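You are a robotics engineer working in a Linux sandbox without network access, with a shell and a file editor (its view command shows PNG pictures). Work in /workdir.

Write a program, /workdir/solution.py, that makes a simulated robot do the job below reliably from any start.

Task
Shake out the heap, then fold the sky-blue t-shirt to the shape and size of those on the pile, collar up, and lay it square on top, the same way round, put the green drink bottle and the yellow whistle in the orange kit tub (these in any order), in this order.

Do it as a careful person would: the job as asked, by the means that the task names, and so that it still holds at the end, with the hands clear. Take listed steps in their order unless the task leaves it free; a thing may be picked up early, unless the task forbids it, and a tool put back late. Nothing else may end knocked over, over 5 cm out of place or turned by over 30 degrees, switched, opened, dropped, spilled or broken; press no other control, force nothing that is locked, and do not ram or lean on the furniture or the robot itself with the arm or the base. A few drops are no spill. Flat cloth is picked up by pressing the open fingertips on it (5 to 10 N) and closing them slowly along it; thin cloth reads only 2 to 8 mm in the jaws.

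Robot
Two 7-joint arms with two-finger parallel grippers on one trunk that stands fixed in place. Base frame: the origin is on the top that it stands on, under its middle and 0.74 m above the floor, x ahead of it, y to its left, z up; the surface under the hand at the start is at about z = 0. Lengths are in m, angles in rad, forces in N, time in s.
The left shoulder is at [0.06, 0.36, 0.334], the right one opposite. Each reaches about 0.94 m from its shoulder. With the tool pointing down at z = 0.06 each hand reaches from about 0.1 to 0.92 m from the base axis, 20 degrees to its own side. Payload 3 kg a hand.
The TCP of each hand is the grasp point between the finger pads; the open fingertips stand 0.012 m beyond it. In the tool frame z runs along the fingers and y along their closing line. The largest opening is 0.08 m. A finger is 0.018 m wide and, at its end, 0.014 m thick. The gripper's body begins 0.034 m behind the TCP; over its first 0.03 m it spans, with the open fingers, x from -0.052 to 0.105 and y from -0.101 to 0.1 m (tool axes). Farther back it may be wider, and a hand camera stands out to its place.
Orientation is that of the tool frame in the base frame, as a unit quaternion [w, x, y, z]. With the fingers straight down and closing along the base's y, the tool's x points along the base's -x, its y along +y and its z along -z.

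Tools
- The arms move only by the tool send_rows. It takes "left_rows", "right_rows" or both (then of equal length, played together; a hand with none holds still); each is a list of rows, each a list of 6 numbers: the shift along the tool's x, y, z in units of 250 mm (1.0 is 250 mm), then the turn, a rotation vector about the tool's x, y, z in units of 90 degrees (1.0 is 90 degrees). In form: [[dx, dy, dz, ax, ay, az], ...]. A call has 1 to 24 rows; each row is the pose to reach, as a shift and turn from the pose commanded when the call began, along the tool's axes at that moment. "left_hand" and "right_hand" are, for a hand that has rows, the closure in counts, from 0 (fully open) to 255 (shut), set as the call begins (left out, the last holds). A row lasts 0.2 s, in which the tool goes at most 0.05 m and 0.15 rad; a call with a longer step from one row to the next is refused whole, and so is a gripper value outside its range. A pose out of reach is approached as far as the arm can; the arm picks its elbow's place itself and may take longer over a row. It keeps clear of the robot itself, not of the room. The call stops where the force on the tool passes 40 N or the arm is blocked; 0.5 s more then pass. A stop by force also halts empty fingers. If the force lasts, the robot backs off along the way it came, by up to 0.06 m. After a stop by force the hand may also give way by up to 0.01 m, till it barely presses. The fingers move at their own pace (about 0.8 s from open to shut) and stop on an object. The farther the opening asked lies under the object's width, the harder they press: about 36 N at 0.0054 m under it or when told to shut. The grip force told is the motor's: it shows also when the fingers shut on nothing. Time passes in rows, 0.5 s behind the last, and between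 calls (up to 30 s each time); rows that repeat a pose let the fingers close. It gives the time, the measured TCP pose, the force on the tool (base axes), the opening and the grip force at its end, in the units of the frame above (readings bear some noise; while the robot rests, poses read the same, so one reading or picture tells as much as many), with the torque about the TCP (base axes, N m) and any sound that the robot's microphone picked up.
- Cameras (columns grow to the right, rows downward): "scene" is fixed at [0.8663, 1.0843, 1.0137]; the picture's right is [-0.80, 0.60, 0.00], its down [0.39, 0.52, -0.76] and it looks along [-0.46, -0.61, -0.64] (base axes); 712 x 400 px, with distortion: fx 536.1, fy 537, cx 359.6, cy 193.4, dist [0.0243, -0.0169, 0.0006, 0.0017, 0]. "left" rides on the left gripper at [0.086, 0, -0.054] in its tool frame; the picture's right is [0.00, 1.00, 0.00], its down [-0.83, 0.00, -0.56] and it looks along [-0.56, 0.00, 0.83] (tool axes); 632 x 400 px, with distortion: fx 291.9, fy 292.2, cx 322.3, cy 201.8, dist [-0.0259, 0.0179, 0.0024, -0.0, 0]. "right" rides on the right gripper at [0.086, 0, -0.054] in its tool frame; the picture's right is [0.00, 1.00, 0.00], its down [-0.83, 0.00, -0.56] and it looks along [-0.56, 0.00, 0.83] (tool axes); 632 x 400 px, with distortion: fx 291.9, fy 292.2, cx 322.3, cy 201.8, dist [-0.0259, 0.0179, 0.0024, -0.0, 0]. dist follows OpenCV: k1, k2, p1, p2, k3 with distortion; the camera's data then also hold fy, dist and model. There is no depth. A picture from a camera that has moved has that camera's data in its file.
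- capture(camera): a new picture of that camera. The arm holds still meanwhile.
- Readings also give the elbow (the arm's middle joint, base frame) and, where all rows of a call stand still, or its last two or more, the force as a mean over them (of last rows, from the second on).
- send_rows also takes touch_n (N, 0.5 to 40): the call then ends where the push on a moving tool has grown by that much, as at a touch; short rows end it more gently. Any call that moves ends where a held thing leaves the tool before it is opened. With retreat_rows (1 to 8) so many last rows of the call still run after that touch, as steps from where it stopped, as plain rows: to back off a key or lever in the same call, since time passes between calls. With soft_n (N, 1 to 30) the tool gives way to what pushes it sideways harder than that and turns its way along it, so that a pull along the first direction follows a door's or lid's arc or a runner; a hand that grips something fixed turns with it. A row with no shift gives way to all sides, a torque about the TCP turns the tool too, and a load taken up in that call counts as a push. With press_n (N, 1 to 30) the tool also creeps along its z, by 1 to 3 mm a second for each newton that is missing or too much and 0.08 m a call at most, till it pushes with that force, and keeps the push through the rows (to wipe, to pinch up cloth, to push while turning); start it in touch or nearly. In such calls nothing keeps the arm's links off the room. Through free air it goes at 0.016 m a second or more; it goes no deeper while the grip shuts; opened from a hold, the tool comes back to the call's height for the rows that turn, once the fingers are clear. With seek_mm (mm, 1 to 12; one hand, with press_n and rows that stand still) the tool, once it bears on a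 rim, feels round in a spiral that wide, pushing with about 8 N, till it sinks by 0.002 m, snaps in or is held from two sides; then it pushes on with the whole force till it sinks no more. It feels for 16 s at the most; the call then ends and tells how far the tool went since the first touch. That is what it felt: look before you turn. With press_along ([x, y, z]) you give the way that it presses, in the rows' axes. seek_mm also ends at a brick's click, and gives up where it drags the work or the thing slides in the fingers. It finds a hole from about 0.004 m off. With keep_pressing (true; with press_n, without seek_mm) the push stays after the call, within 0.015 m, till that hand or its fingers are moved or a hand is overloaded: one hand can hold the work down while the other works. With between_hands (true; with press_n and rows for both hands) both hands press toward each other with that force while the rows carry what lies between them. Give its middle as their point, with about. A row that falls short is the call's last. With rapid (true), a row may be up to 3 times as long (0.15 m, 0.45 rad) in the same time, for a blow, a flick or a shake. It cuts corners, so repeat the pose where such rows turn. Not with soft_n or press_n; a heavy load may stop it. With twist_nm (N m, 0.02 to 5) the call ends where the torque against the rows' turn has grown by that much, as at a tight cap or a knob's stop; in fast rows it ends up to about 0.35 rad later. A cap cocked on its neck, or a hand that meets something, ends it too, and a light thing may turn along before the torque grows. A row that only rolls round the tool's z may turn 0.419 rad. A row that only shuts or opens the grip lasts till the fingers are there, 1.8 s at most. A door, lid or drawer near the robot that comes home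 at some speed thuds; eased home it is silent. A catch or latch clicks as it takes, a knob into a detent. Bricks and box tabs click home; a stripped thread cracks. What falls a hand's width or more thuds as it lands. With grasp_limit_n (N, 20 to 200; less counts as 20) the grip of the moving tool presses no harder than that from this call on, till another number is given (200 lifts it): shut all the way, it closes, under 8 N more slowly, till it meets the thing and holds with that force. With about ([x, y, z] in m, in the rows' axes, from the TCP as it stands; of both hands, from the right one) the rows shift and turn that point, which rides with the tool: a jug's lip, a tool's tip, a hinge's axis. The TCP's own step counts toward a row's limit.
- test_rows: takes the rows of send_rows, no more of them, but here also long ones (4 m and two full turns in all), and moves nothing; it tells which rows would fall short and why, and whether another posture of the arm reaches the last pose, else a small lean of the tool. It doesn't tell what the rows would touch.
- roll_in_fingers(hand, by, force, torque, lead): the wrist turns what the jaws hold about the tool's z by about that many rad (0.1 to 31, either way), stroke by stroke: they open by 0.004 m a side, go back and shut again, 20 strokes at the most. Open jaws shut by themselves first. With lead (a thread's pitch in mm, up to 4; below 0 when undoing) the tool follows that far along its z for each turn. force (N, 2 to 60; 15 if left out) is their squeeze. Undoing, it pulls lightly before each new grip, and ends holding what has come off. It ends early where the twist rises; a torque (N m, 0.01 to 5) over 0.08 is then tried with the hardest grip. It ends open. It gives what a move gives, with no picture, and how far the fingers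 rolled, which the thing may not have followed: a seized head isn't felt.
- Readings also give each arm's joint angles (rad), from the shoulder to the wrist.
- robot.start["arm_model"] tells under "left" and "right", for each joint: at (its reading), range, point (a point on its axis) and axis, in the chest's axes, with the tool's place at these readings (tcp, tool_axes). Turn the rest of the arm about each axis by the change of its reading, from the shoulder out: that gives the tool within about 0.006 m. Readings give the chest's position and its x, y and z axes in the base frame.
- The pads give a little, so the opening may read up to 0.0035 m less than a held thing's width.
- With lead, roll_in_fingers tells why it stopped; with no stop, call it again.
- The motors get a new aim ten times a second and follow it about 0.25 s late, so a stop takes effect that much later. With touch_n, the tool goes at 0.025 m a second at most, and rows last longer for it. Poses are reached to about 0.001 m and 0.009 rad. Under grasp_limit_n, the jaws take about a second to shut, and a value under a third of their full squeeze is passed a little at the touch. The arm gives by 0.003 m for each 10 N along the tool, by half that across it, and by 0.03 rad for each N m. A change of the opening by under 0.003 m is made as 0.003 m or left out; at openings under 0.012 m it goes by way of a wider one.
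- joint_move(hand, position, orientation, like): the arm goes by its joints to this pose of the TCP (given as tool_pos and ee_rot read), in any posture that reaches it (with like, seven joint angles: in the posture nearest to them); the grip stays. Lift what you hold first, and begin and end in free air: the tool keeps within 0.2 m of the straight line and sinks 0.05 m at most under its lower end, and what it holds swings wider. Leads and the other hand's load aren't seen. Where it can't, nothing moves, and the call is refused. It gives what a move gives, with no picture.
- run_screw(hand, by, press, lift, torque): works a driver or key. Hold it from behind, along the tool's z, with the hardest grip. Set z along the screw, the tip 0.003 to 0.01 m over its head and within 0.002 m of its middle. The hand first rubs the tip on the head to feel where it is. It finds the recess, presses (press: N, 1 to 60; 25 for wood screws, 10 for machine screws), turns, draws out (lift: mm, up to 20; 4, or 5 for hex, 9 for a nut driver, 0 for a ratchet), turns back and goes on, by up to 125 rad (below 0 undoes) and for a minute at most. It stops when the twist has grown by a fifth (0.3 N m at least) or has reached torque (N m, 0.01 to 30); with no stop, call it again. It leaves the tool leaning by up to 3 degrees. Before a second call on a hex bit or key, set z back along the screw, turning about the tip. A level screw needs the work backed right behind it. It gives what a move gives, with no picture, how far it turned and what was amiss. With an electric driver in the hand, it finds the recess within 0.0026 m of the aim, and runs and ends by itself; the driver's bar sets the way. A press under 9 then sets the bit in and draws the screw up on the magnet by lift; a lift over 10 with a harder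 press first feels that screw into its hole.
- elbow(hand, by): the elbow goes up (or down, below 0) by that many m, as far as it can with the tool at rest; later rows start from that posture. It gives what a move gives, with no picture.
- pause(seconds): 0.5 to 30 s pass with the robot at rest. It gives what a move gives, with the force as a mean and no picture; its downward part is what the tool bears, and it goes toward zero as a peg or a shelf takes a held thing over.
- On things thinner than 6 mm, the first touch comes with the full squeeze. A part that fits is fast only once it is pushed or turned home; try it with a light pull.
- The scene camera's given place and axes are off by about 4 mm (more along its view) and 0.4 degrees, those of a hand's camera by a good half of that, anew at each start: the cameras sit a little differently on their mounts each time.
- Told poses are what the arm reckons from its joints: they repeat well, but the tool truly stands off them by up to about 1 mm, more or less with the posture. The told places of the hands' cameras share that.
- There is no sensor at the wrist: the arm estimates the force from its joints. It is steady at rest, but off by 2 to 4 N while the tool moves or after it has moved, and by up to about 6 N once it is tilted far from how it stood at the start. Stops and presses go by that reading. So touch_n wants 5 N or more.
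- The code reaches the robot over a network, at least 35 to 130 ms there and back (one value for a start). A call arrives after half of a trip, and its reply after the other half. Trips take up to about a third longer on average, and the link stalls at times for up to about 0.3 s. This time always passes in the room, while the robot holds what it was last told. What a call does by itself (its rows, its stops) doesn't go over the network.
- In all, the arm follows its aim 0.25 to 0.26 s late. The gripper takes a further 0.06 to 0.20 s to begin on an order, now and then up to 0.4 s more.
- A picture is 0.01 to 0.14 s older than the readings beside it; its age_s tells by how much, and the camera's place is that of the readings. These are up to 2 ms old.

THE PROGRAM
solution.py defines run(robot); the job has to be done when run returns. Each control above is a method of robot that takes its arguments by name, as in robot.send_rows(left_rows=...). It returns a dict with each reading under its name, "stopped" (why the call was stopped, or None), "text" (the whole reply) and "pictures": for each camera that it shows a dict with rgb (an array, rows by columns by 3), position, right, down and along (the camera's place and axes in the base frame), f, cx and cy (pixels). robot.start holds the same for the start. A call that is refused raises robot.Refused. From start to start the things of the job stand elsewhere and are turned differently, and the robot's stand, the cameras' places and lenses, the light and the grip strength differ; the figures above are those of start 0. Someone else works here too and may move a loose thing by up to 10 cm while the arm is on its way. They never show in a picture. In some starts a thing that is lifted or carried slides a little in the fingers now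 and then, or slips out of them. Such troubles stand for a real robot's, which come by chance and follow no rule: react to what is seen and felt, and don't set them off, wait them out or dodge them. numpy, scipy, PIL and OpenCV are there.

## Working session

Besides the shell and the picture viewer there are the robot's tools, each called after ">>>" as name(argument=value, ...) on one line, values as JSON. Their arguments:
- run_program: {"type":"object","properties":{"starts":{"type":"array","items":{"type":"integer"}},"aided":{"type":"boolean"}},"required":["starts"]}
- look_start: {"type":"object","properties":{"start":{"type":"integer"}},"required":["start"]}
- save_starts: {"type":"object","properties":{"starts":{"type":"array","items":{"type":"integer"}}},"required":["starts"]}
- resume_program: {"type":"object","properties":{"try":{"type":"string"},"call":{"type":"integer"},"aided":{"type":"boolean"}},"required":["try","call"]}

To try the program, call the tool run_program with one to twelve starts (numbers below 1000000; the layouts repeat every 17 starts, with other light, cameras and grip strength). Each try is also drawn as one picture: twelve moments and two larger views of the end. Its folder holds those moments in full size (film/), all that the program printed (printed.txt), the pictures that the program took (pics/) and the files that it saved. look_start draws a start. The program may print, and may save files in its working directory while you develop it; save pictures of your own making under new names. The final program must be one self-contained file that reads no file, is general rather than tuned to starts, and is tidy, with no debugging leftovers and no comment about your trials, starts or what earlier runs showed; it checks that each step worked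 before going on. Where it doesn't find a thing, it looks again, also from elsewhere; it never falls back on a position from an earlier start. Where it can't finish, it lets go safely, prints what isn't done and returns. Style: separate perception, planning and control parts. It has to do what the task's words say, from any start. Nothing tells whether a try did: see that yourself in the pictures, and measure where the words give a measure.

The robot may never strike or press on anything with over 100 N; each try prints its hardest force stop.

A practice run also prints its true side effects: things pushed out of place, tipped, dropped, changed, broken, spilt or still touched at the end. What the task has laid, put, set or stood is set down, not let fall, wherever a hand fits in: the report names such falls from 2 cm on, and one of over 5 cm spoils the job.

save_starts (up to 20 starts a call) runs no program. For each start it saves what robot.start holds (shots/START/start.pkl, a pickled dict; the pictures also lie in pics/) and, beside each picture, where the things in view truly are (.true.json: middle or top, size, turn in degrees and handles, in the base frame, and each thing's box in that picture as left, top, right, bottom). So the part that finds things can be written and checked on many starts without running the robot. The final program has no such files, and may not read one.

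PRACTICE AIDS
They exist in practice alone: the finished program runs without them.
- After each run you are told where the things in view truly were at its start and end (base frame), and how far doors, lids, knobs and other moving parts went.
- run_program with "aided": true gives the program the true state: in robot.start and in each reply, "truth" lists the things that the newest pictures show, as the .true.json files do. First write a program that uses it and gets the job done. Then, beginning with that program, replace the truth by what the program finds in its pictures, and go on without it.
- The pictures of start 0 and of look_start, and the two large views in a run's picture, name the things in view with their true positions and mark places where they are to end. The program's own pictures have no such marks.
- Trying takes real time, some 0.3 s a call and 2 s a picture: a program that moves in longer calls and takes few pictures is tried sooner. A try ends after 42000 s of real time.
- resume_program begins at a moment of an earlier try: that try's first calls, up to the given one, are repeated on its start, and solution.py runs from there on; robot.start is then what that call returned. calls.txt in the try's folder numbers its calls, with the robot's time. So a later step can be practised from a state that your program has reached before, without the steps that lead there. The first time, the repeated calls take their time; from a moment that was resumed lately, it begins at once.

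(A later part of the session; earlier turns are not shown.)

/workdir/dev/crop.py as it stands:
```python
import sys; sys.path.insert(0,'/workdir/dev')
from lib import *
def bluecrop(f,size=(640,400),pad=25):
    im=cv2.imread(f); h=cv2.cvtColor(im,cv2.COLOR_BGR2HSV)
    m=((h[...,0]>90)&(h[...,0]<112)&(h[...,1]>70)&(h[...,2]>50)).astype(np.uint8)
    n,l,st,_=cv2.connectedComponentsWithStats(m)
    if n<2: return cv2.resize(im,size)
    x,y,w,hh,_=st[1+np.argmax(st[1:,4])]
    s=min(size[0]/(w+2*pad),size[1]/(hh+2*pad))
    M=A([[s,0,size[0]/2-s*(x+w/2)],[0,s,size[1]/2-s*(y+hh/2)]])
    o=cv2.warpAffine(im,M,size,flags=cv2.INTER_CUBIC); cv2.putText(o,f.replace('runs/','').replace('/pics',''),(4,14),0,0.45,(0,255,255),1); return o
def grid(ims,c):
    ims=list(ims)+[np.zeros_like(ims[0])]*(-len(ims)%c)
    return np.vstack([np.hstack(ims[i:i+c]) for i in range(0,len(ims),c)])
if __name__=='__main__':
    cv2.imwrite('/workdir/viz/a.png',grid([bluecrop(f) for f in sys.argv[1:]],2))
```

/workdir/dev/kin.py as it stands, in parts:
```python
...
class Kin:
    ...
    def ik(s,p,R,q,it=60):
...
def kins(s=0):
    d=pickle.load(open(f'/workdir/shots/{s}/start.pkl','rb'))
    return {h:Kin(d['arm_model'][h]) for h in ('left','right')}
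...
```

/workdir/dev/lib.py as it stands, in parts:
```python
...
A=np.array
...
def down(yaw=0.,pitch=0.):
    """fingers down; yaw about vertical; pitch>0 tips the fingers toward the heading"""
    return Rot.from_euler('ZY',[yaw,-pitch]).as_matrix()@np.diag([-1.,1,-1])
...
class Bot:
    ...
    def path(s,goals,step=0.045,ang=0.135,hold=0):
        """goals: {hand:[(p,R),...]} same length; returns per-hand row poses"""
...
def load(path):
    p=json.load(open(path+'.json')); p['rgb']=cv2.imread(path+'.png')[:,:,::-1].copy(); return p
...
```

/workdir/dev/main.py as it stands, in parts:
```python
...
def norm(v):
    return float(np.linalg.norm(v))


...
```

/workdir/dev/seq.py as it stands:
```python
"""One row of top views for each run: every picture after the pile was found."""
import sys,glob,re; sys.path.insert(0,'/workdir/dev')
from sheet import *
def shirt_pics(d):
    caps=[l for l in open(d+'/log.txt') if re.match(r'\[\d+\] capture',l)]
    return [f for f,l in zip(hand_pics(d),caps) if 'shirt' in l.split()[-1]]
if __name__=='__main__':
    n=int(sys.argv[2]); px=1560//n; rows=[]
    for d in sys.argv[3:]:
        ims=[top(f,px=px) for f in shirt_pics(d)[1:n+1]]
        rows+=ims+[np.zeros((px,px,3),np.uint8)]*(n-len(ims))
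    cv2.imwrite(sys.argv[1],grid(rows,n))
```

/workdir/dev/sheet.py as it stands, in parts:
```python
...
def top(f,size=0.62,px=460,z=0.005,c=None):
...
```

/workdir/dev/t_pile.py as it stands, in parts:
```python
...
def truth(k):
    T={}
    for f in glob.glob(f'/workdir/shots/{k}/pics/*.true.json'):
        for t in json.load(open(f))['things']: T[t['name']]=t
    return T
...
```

View /workdir/viz/a.png

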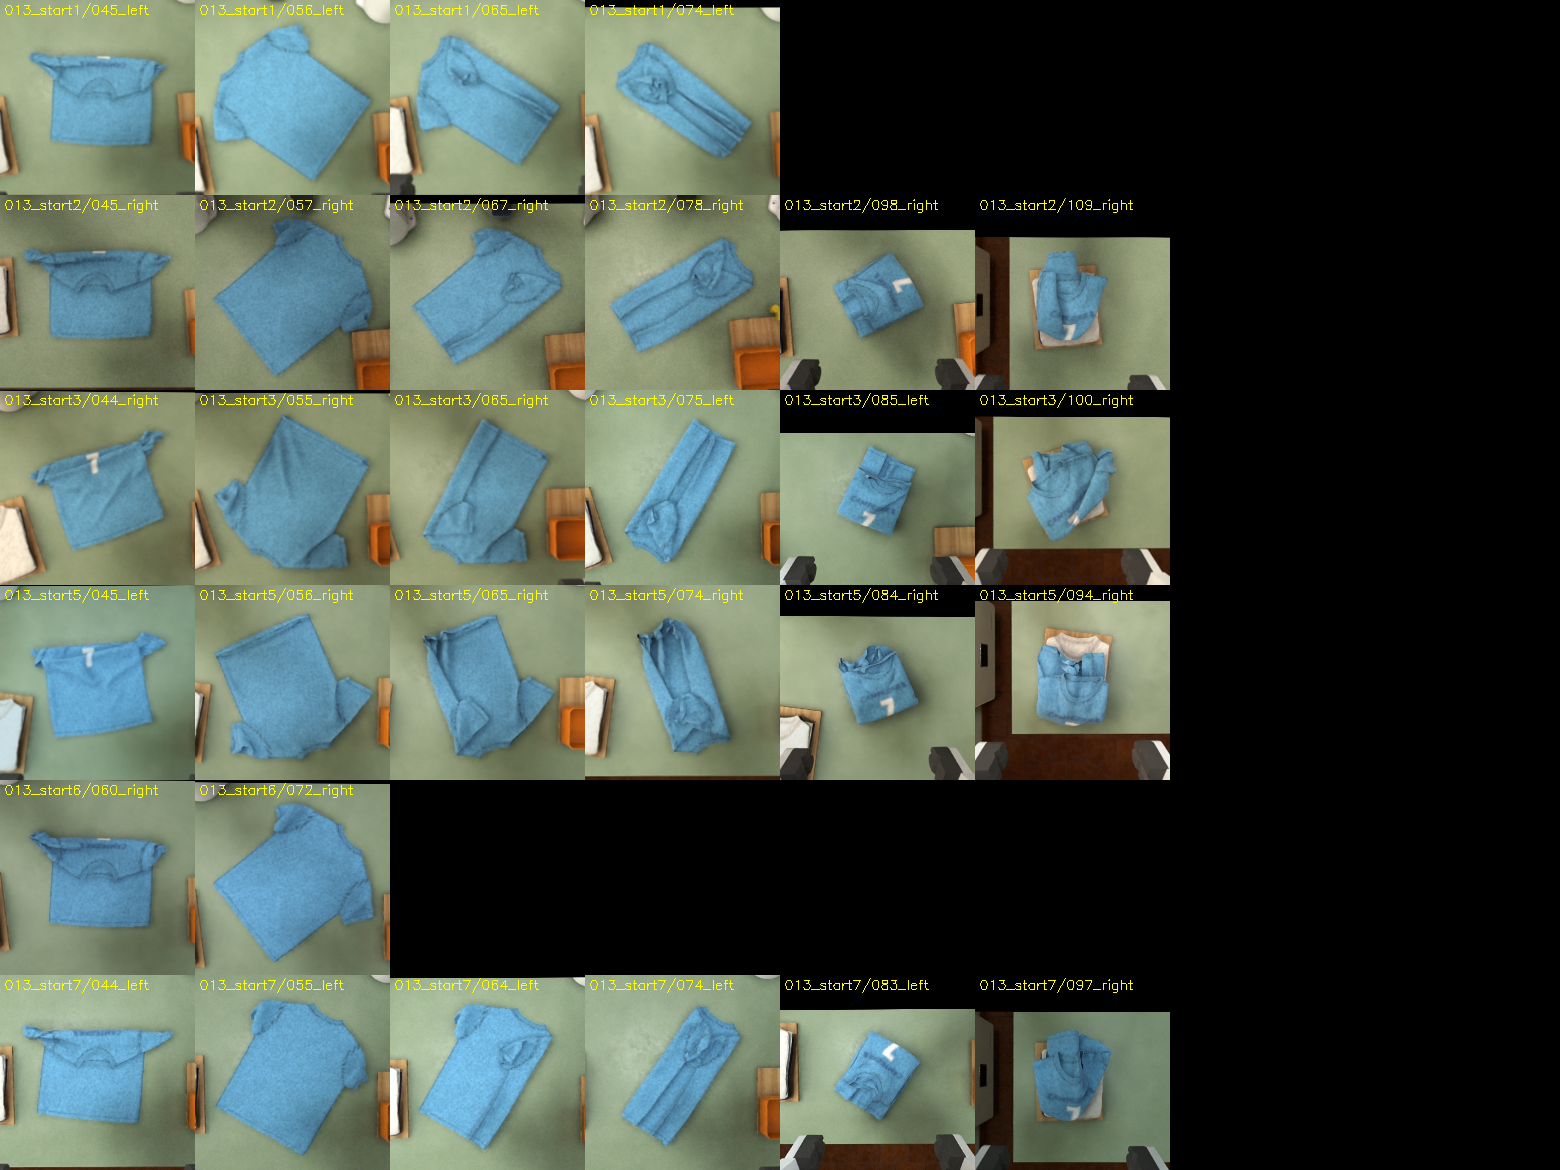

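View /workdir/viz/b.png

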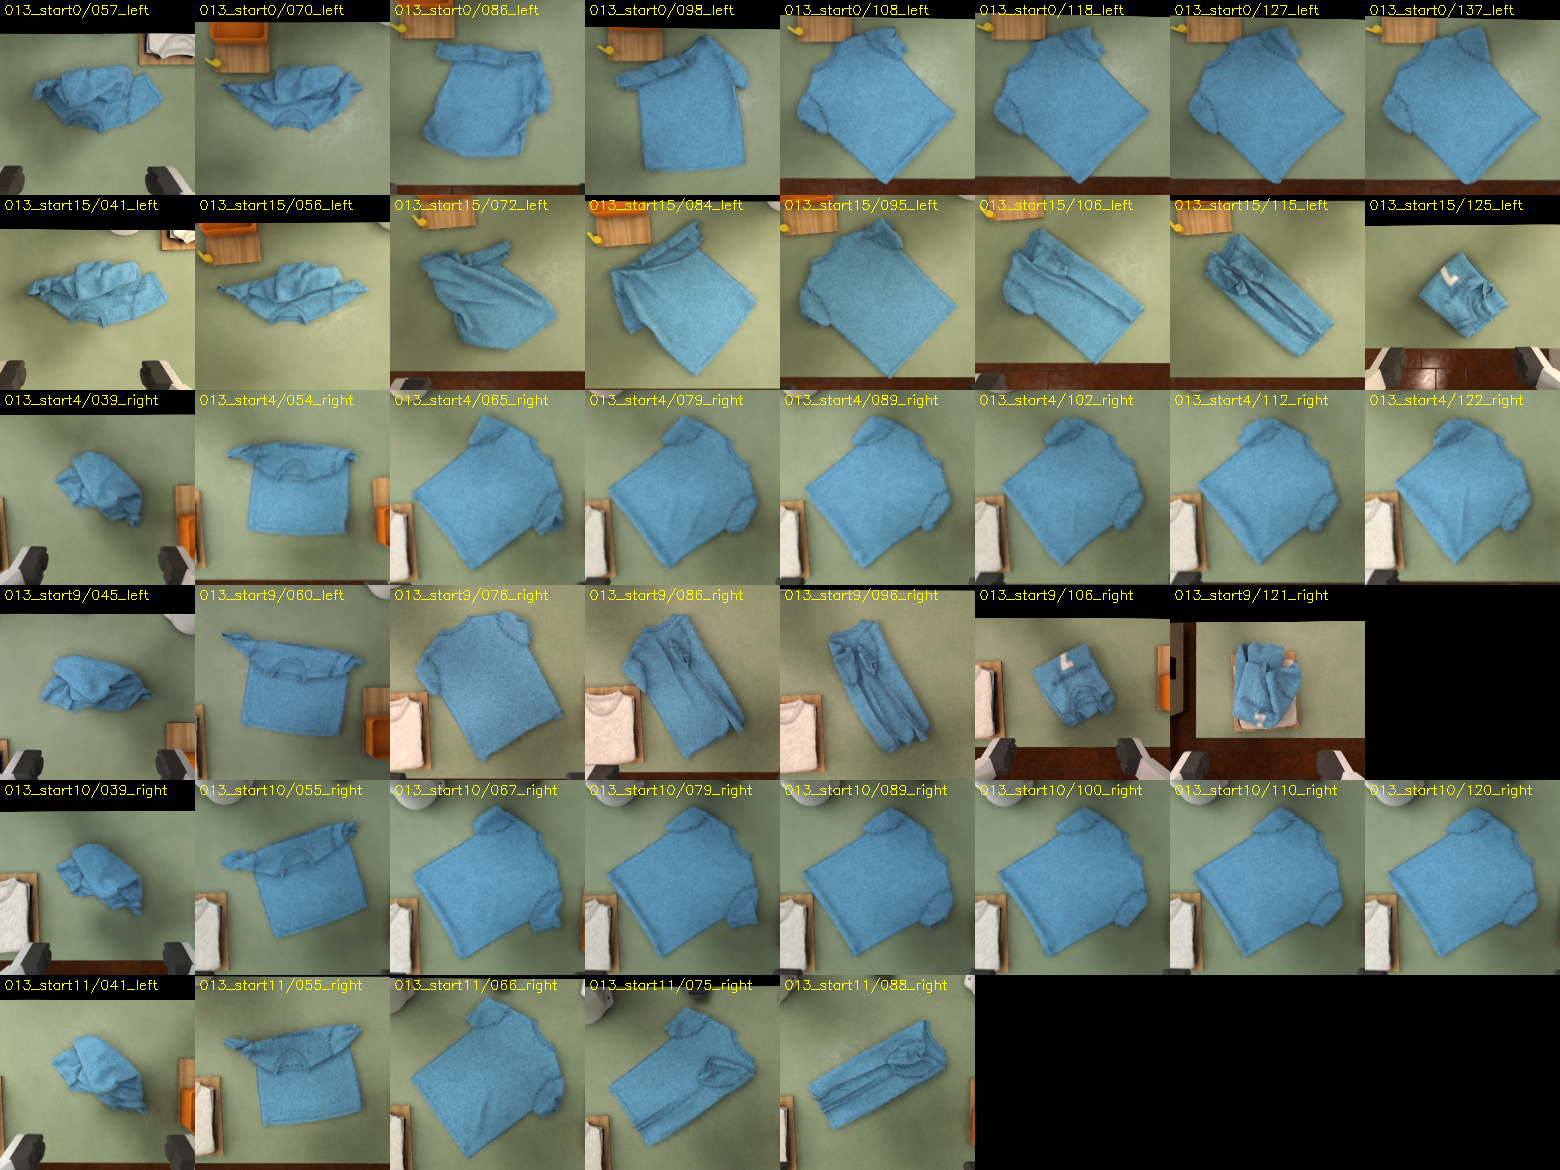

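```bash
cd /workdir; cat dev/sheet.py; python3 - <<'EOF'
import sys; sys.path.insert(0,'/workdir/dev')
from seq import *
ims=[]
for k in (2,7,9,5,3,15):
    fs=shirt_pics(f'/workdir/runs/013_start{k}')
    for f in fs[-2:]:
        im=cv2.imread(f); 
        hsv=cv2.cvtColor(im,cv2.COLOR_BGR2HSV); m=(hsv[...,0]>92)&(hsv[...,0]<112)&(hsv[...,1]>80)
        ys,xs=np.nonzero(m); cy,cx=int(np.median(ys)),int(np.median(xs))
        im=cv2.copyMakeBorder(im,130,130,130,130,cv2.BORDER_CONSTANT)[cy:cy+260,cx:cx+260]
        im=cv2.resize(im,(390,390),interpolation=cv2.INTER_CUBIC); cv2.putText(im,str(k),(5,20),0,.7,(0,255,255),2); ims.append(im)
cv2.imwrite('/workdir/viz/a.png',grid(ims,4))
EOF
```

```text
import sys,glob; sys.path.insert(0,'/workdir/dev')
from lib import *
from crop import grid
def hand_pics(d): return [f[:-4] for f in sorted(glob.glob(d+'/pics/*.png')) if 'scene' not in f and '000_' not in f]
def top(f,size=0.62,px=460,z=0.005,c=None):
    p=load(f)
    if c is None:
        h=cv2.cvtColor(p['rgb'],cv2.COLOR_RGB2HSV); m=((h[...,0]>90)&(h[...,0]<112)&(h[...,1]>60)&(h[...,2]>50)).astype(np.uint8)
        n,l,st,ce=cv2.connectedComponentsWithStats(m); 
        if n<2: return np.zeros((px,px,3),np.uint8)
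        x,y,w,hh,_=st[1+np.argmax(st[1:,4])]; c=on_plane(p,[[x+w/2,y+hh/2]])[0]
    r=size/px; im=ortho(p,z,(c[0]-size/2,c[0]+size/2-1e-9),(c[1]-size/2,c[1]+size/2-1e-9),r)[:px,:px,::-1].copy()
    cv2.putText(im,f.replace('/workdir/','').replace('runs/','').replace('/pics',''),(4,14),0,0.45,(0,255,255),1); return im
if __name__=='__main__':
    i=int(sys.argv[1]); cv2.imwrite(sys.argv[2],grid([top(hand_pics(d)[i],px=360) for d in sys.argv[3:]],4))[ WARN:0@0.270] global loadsave.cpp:275 findDecoder imread_('/workdir/runs/013_start2/pics/098_right'): can't open/read file: check file path/integrity
Traceback (most recent call last):
  File "<stdin>", line 8, in <module>
cv2.error: OpenCV(4.12.0) /io/opencv/modules/imgproc/src/color.cpp:199: error: (-215:Assertion failed) !_src.empty() in function 'cvtColor'
```

View /workdir/viz/a.png

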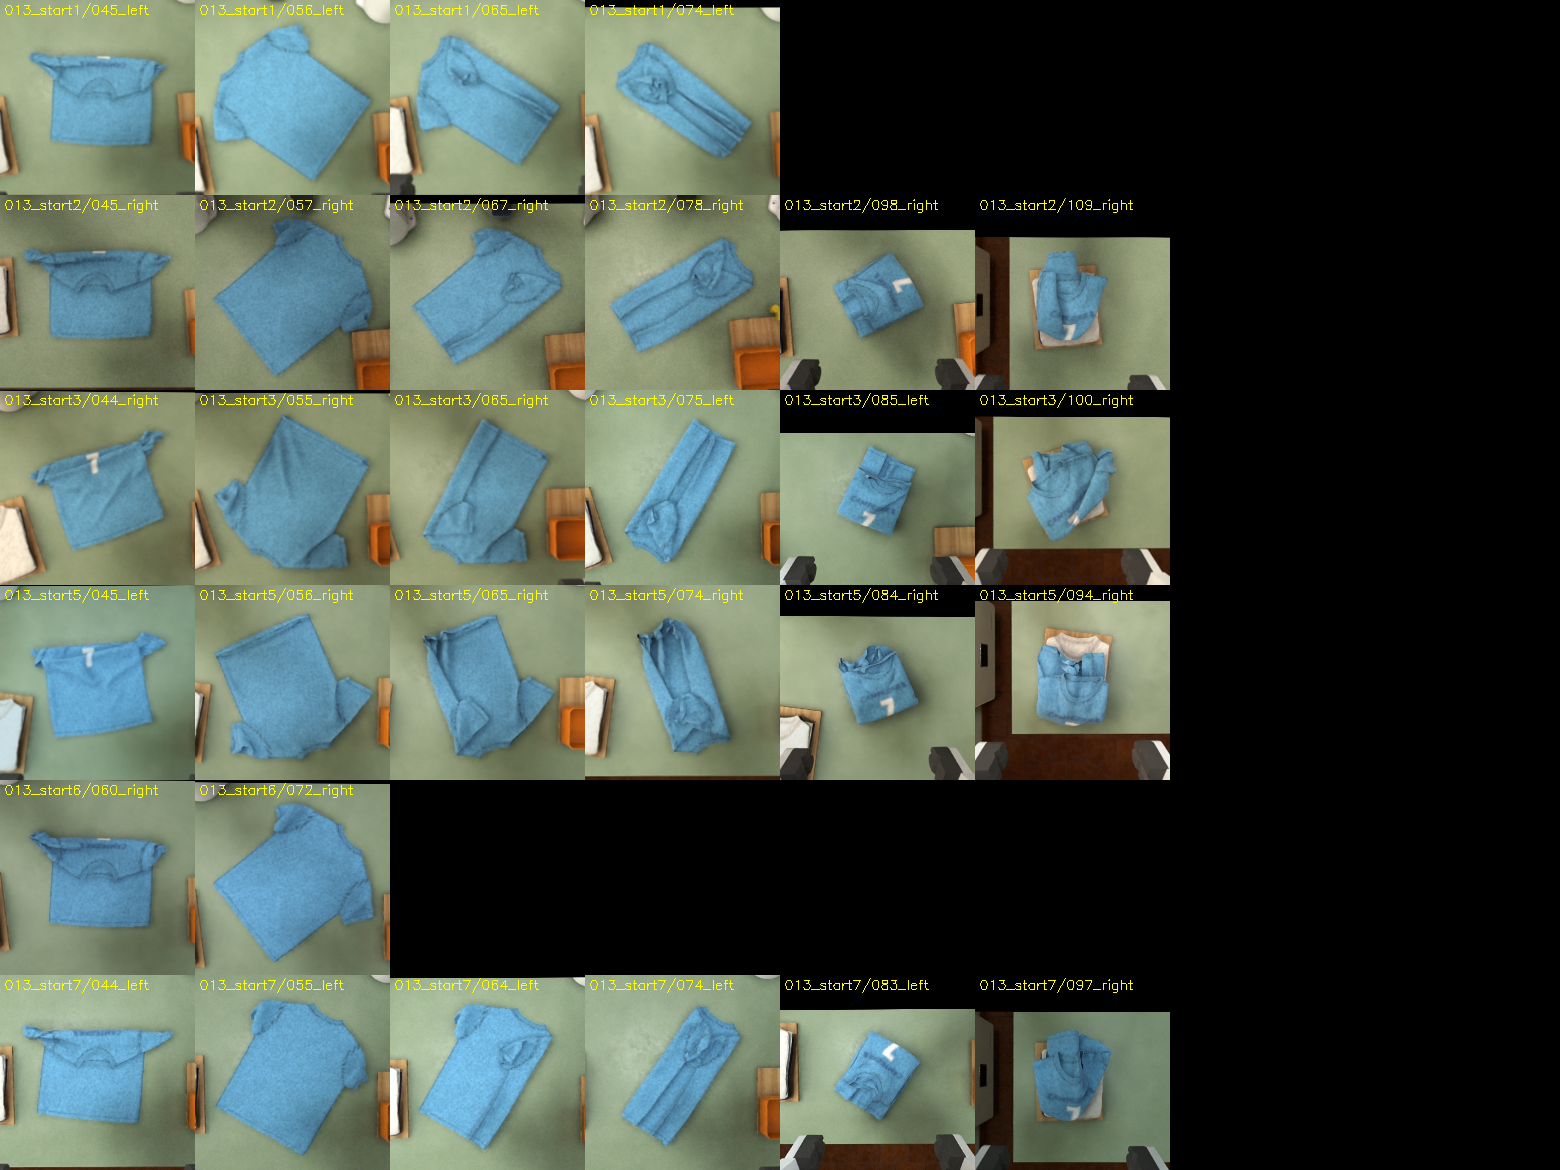

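```bash
cd /workdir; cat > dev/close.py <<'EOF'
"""Close top views: python3 close.py out cols size px run:idx,idx ..."""
import sys; sys.path.insert(0,'/workdir/dev')
from seq import *
out,cols,size,px=sys.argv[1],int(sys.argv[2]),float(sys.argv[3]),int(sys.argv[4]); ims=[]
for a in sys.argv[5:]:
    d,idx=a.split(':'); fs=shirt_pics('/workdir/runs/'+d)
    for i in idx.split(','):
        try: ims.append(top(fs[int(i)],size,px))
        except IndexError: ims.append(np.zeros((px,px,3),np.uint8))
cv2.imwrite(out,grid(ims,cols))
EOF
python3 dev/close.py viz/a.png 4 0.36 390 013_start{2,7,9,5,3,15}:-2,-1
```

```text
(no output)
```

View /workdir/viz/a.png

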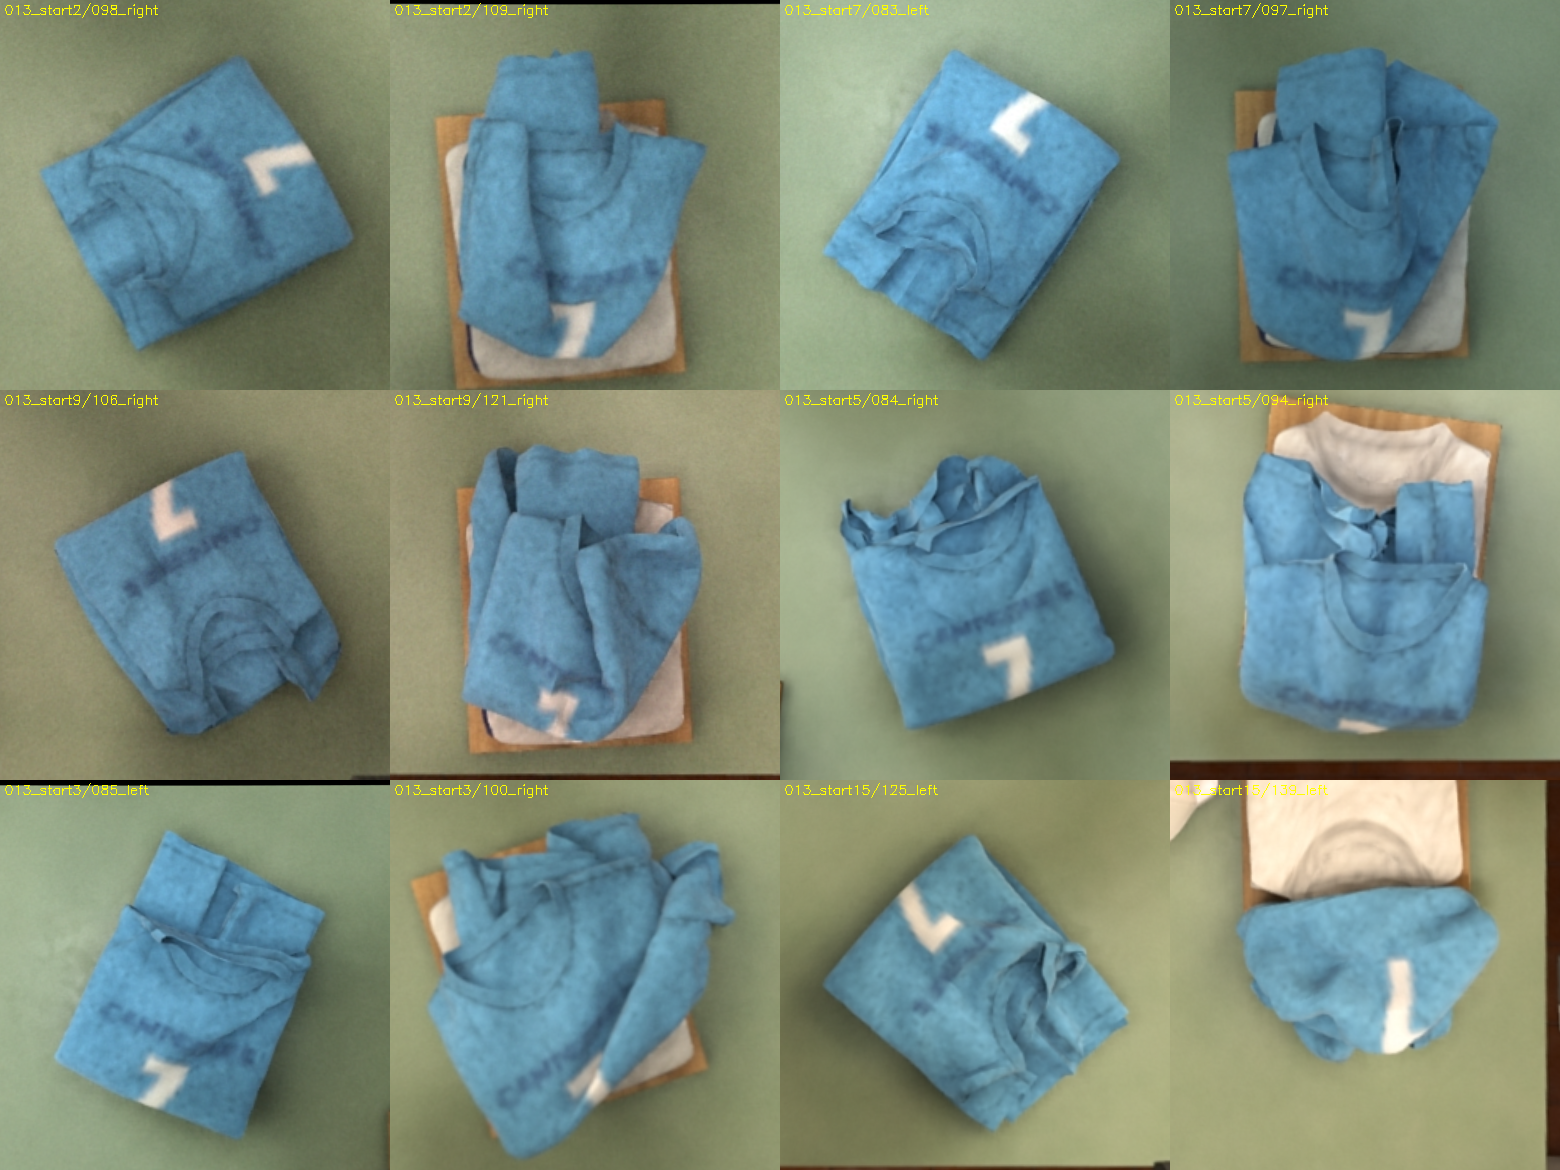

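```bash
cd /workdir; ls shots | head -30 | tr '\n' ' '; sed -n 1,60p dev/kin.py; python3 - <<'EOF'
import json,glob,numpy as np
for k in range(17):
    T={}
    for f in glob.glob(f'/workdir/shots/{k}/**/*.true.json',recursive=True):
        d=json.load(open(f)); d=d if isinstance(d,list) else d.get('things',d)
        for t in d: T[t['name']]=t
    w=T.get('folded white t-shirt')
    if w is None: print(k,'none',list(T)); continue
    if k==0: print(w, T.get('shirt board'))
    c=np.array(w['middle'][:2]); a=np.radians(w['turn_deg'] if 'turn_deg' in w else w['turn'])-np.pi/2
    al=np.array([np.cos(a),np.sin(a)]); ac=np.array([al[1],-al[0]])
    S=np.array([.06,.36 if c[1]<0 else -.36]); s=np.sign(ac@(S-c))
    d=lambda u,v:np.linalg.norm(c+s*u*ac+v*al-S)
    print(k,c,round(np.degrees(a)),'near-collar %.3f near-fold %.3f far-collar %.3f'%(d(.08,-.1),d(.08,.105),d(-.08,-.1)))
EOF
```

```text
0 1 10 11 12 13 14 15 16 2 3 4 5 6 7 8 9 import pickle, numpy as np
from scipy.spatial.transform import Rotation as Rot
A=np.array
def rod(a,t):
    K=A([[0,-a[2],a[1]],[a[2],0,-a[0]],[-a[1],a[0],0]]); return np.eye(3)+np.sin(t)*K+(1-np.cos(t))*K@K
class Kin:
    def __init__(s,m,chest=(0,0,0.334)):
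        s.at=A(m['at']); s.lo,s.hi=A(m['range']).T; s.pt=A(m['point'])+chest; s.ax=A(m['axis']); s.ax/=np.linalg.norm(s.ax,axis=1)[:,None]
        s.tcp=A(m['tcp'])+chest; u,_,v=np.linalg.svd(A(m['tool_axes']).T); s.R0=u@v
    def fk(s,q):
        R=np.eye(3); t=np.zeros(3); P=[];W=[]
        for i in range(7):
            P.append(R@s.pt[i]+t); W.append(R@s.ax[i])
            Q=rod(s.ax[i],q[i]-s.at[i]); t=t+R@(s.pt[i]-Q@s.pt[i]); R=R@Q
        return R@s.tcp+t,R@s.R0,A(P),A(W)
    def ik(s,p,R,q,it=60):
        q=A(q,float); mid=(s.lo+s.hi)/2; half=(s.hi-s.lo)/2
        for k in range(it):
            x,Q,P,W=s.fk(q); e=np.r_[p-x,0.3*Rot.from_matrix(R@Q.T).as_rotvec()]
            if np.linalg.norm(e)<3e-4 and k>3: break
            J=np.vstack([np.cross(W,x-P).T,0.3*W.T])
            free=np.ones(7)
            for _ in range(2):
                Jf=J*free; Ji=Jf.T@np.linalg.inv(Jf@Jf.T+1e-4*np.eye(6))
                u=(q-mid)/half; g=-0.3*u**7; g[2]-=0.05*q[2]
                dq=Ji@e+(np.eye(7)-Ji@Jf)@(g*free)*(k<10)
                free=free*~(((q>=s.hi-1e-6)&(dq>0))|((q<=s.lo+1e-6)&(dq<0)))
            dq*=min(1,0.3/np.abs(dq).max()+1e-9) if np.abs(dq).max()>0 else 1
            q=np.clip(q+dq,s.lo,s.hi)
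        x,Q,_,_=s.fk(q)
        return q,np.linalg.norm(p-x),Rot.from_matrix(R@Q.T).magnitude()
def kins(s=0):
    d=pickle.load(open(f'/workdir/shots/{s}/start.pkl','rb'))
    return {h:Kin(d['arm_model'][h]) for h in ('left','right')}
if __name__=='__main__':
    import sys; sys.path.insert(0,'/workdir/dev')
    from lib import down
    K=kins(0)['right']
    for pitch in (-0.6,-0.3,0,0.3,0.6,0.9):
        out=[]
        for z in (0.012,0.07,0.15,0.3,0.45,0.55,0.65):
            ok=[]
            for rs in (np.arange(0.5,1.0,0.01),np.arange(0.5,0.05,-0.01)):
                q=A([0,0.2,0,2.0,0,0.8,0.]); last=None
                for r in rs:
                    q,e,a=K.ik(A([0.06+r,-0.36,z]),down(0,pitch),q)
                    if e>0.002 or a>0.01: break
                    last=r
                ok.append(last)
            out.append('z%.2f:%s-%s'%(z,*['%.2f'%x if x else '--' for x in ok[::-1]]))
        print(pitch,' '.join(out))
{'name': 'folded white t-shirt', 'centre': [0.106, 0.566, 0.039], 'size': [0.189, 0.229, 0.021], 'yaw': -89.0, 'tilt': 0, 'foot_top_z': [0.029, 0.05]} {'name': 'shirt board', 'centre': [0.103, 0.569, 0.004], 'size': [0.21, 0.25, 0.008], 'yaw': -90.0, 'tilt': 0, 'foot_top_z': [0.0, 0.008]}Traceback (most recent call last):
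  File "<stdin>", line 10, in <module>
KeyError: 'middle'
```

```bash
cd /workdir; cat > dev/piles.py <<'EOF'
import json,glob,re,numpy as np
def piles():
    out={}
    for k in range(17):
        T={}
        for f in glob.glob(f'/workdir/shots/{k}/**/*.true.json',recursive=True):
            d=json.load(open(f)); d=d if isinstance(d,list) else d.get('things',d)
            for t in d: T[t['name']]=t
        w=T.get('folded white t-shirt')
        if w is None:
            import pickle
            for f in glob.glob(f'/workdir/runs/*_start{k}/truth.pkl'):
                for n,t in pickle.load(open(f,'rb')):
                    if w is None: w=t.get('folded white t-shirt')
        if w: out[k]=(np.array(w['centre'][:2]),np.radians(w['yaw'])-np.pi/2)
    return out
if __name__=='__main__':
  for k,(c,a) in piles().items():
    al=np.array([np.cos(a),np.sin(a)]); ac=np.array([al[1],-al[0]])
    S=np.array([.06,.36 if c[1]<0 else -.36]); s=np.sign(ac@(S-c))
    d=lambda u,v:np.linalg.norm(c+s*u*ac+v*al-S)
    print(k,c,round(np.degrees(a)),'near-collar %.3f near-fold %.3f far-collar %.3f'%(d(.08,-.1),d(.08,.105),d(-.08,-.1)))
EOF
python3 dev/piles.py; python3 - <<'EOF'
import sys; sys.path.insert(0,'/workdir/dev')
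from kin import *
from lib import down
K=kins(0)['right']; print(K.lo,K.hi)
for pitch in (0.3,0.6,0.8,1.0,1.2,1.4):
    out=[]
    for z in (0.07,0.15,0.27,0.4,0.5):
        q=A([0,0.2,0,2.0,0,0.8,0.]); last=None
        for r in np.arange(0.5,1.0,0.005):
            q,e,a=K.ik(A([0.06+r,-0.36,z]),down(0,pitch),q)
            if e>0.002 or a>0.01: break
            last=r
        out.append('z%.2f:%s'%(z,last and round(last,3)))
    print(pitch,out)
EOF
```

```text
0 [0.106 0.566] -179 near-collar 0.860 near-fold 0.846 far-collar 1.018
1 [ 0.568 -0.31 ] 12 near-collar 0.728 near-fold 0.823 far-collar 0.880
2 [ 0.463 -0.477] 6 near-collar 0.823 near-fold 0.898 far-collar 0.978
3 [ 0.548 -0.375] 19 near-collar 0.783 near-fold 0.840 far-collar 0.942
4 [ 0.588 -0.439] 6 near-collar 0.842 near-fold 0.944 far-collar 0.991
5 [ 0.549 -0.357] -6 near-collar 0.743 near-fold 0.885 far-collar 0.874
6 [ 0.546 -0.46 ] 8 near-collar 0.843 near-fold 0.929 far-collar 0.996
7 [ 0.485 -0.327] 3 near-collar 0.691 near-fold 0.799 far-collar 0.839
8 [ 0.446 -0.434] -1 near-collar 0.768 near-fold 0.869 far-collar 0.918
9 [ 0.593 -0.33 ] 4 near-collar 0.751 near-fold 0.874 far-collar 0.892
10 [ 0.54  -0.451] 3 near-collar 0.827 near-fold 0.929 far-collar 0.975
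11 [ 0.55  -0.374] 4 near-collar 0.765 near-fold 0.875 far-collar 0.911
12 [ 0.559 -0.484] 26 near-collar 0.898 near-fold 0.916 far-collar 1.058
13 [ 0.566 -0.378] 14 near-collar 0.788 near-fold 0.866 far-collar 0.943
14 [ 0.579 -0.347] 14 near-collar 0.768 near-fold 0.852 far-collar 0.921
15 [0.056 0.576] -178 near-collar 0.865 near-fold 0.859 far-collar 1.024
16 [ 0.504 -0.392] -12 near-collar 0.747 near-fold 0.895 far-collar 0.874
[-2.86234 -1.72788 -2.86234  0.10472 -2.86234 -0.57596 -3.64774] [2.86234 1.72788 2.86234 3.03687 2.86234 3.12414 2.07694]
0.3 ['z0.07:0.86', 'z0.15:0.865', 'z0.27:0.855', 'z0.40:0.825', 'z0.50:0.78']
0.6 ['z0.07:0.895', 'z0.15:0.905', 'z0.27:0.905', 'z0.40:0.885', 'z0.50:0.85']
0.8 ['z0.07:None', 'z0.15:None', 'z0.27:0.93', 'z0.40:0.915', 'z0.50:0.885']
1.0 ['z0.07:None', 'z0.15:None', 'z0.27:None', 'z0.40:0.935', 'z0.50:0.91']
1.2 ['z0.07:None', 'z0.15:None', 'z0.27:None', 'z0.40:0.94', 'z0.50:0.925']
1.4 ['z0.07:None', 'z0.15:None', 'z0.27:None', 'z0.40:None', 'z0.50:0.5']
```

```bash
cd /workdir; for k in 3 2; do echo == $k; awk '/fold\/shirt/{n++} n>=2' runs/013_start$k/log.txt | sed -n 1,26p | cut -c1-230; done
```

```text
== 3
== 2
```

```bash
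cd /workdir; python3 dev/close.py viz/a.png 4 0.52 390 013_start3:2,3,4,5 013_start5:2,3,4,5 013_start9:3,4,5,6
```

```text
(no output)
```

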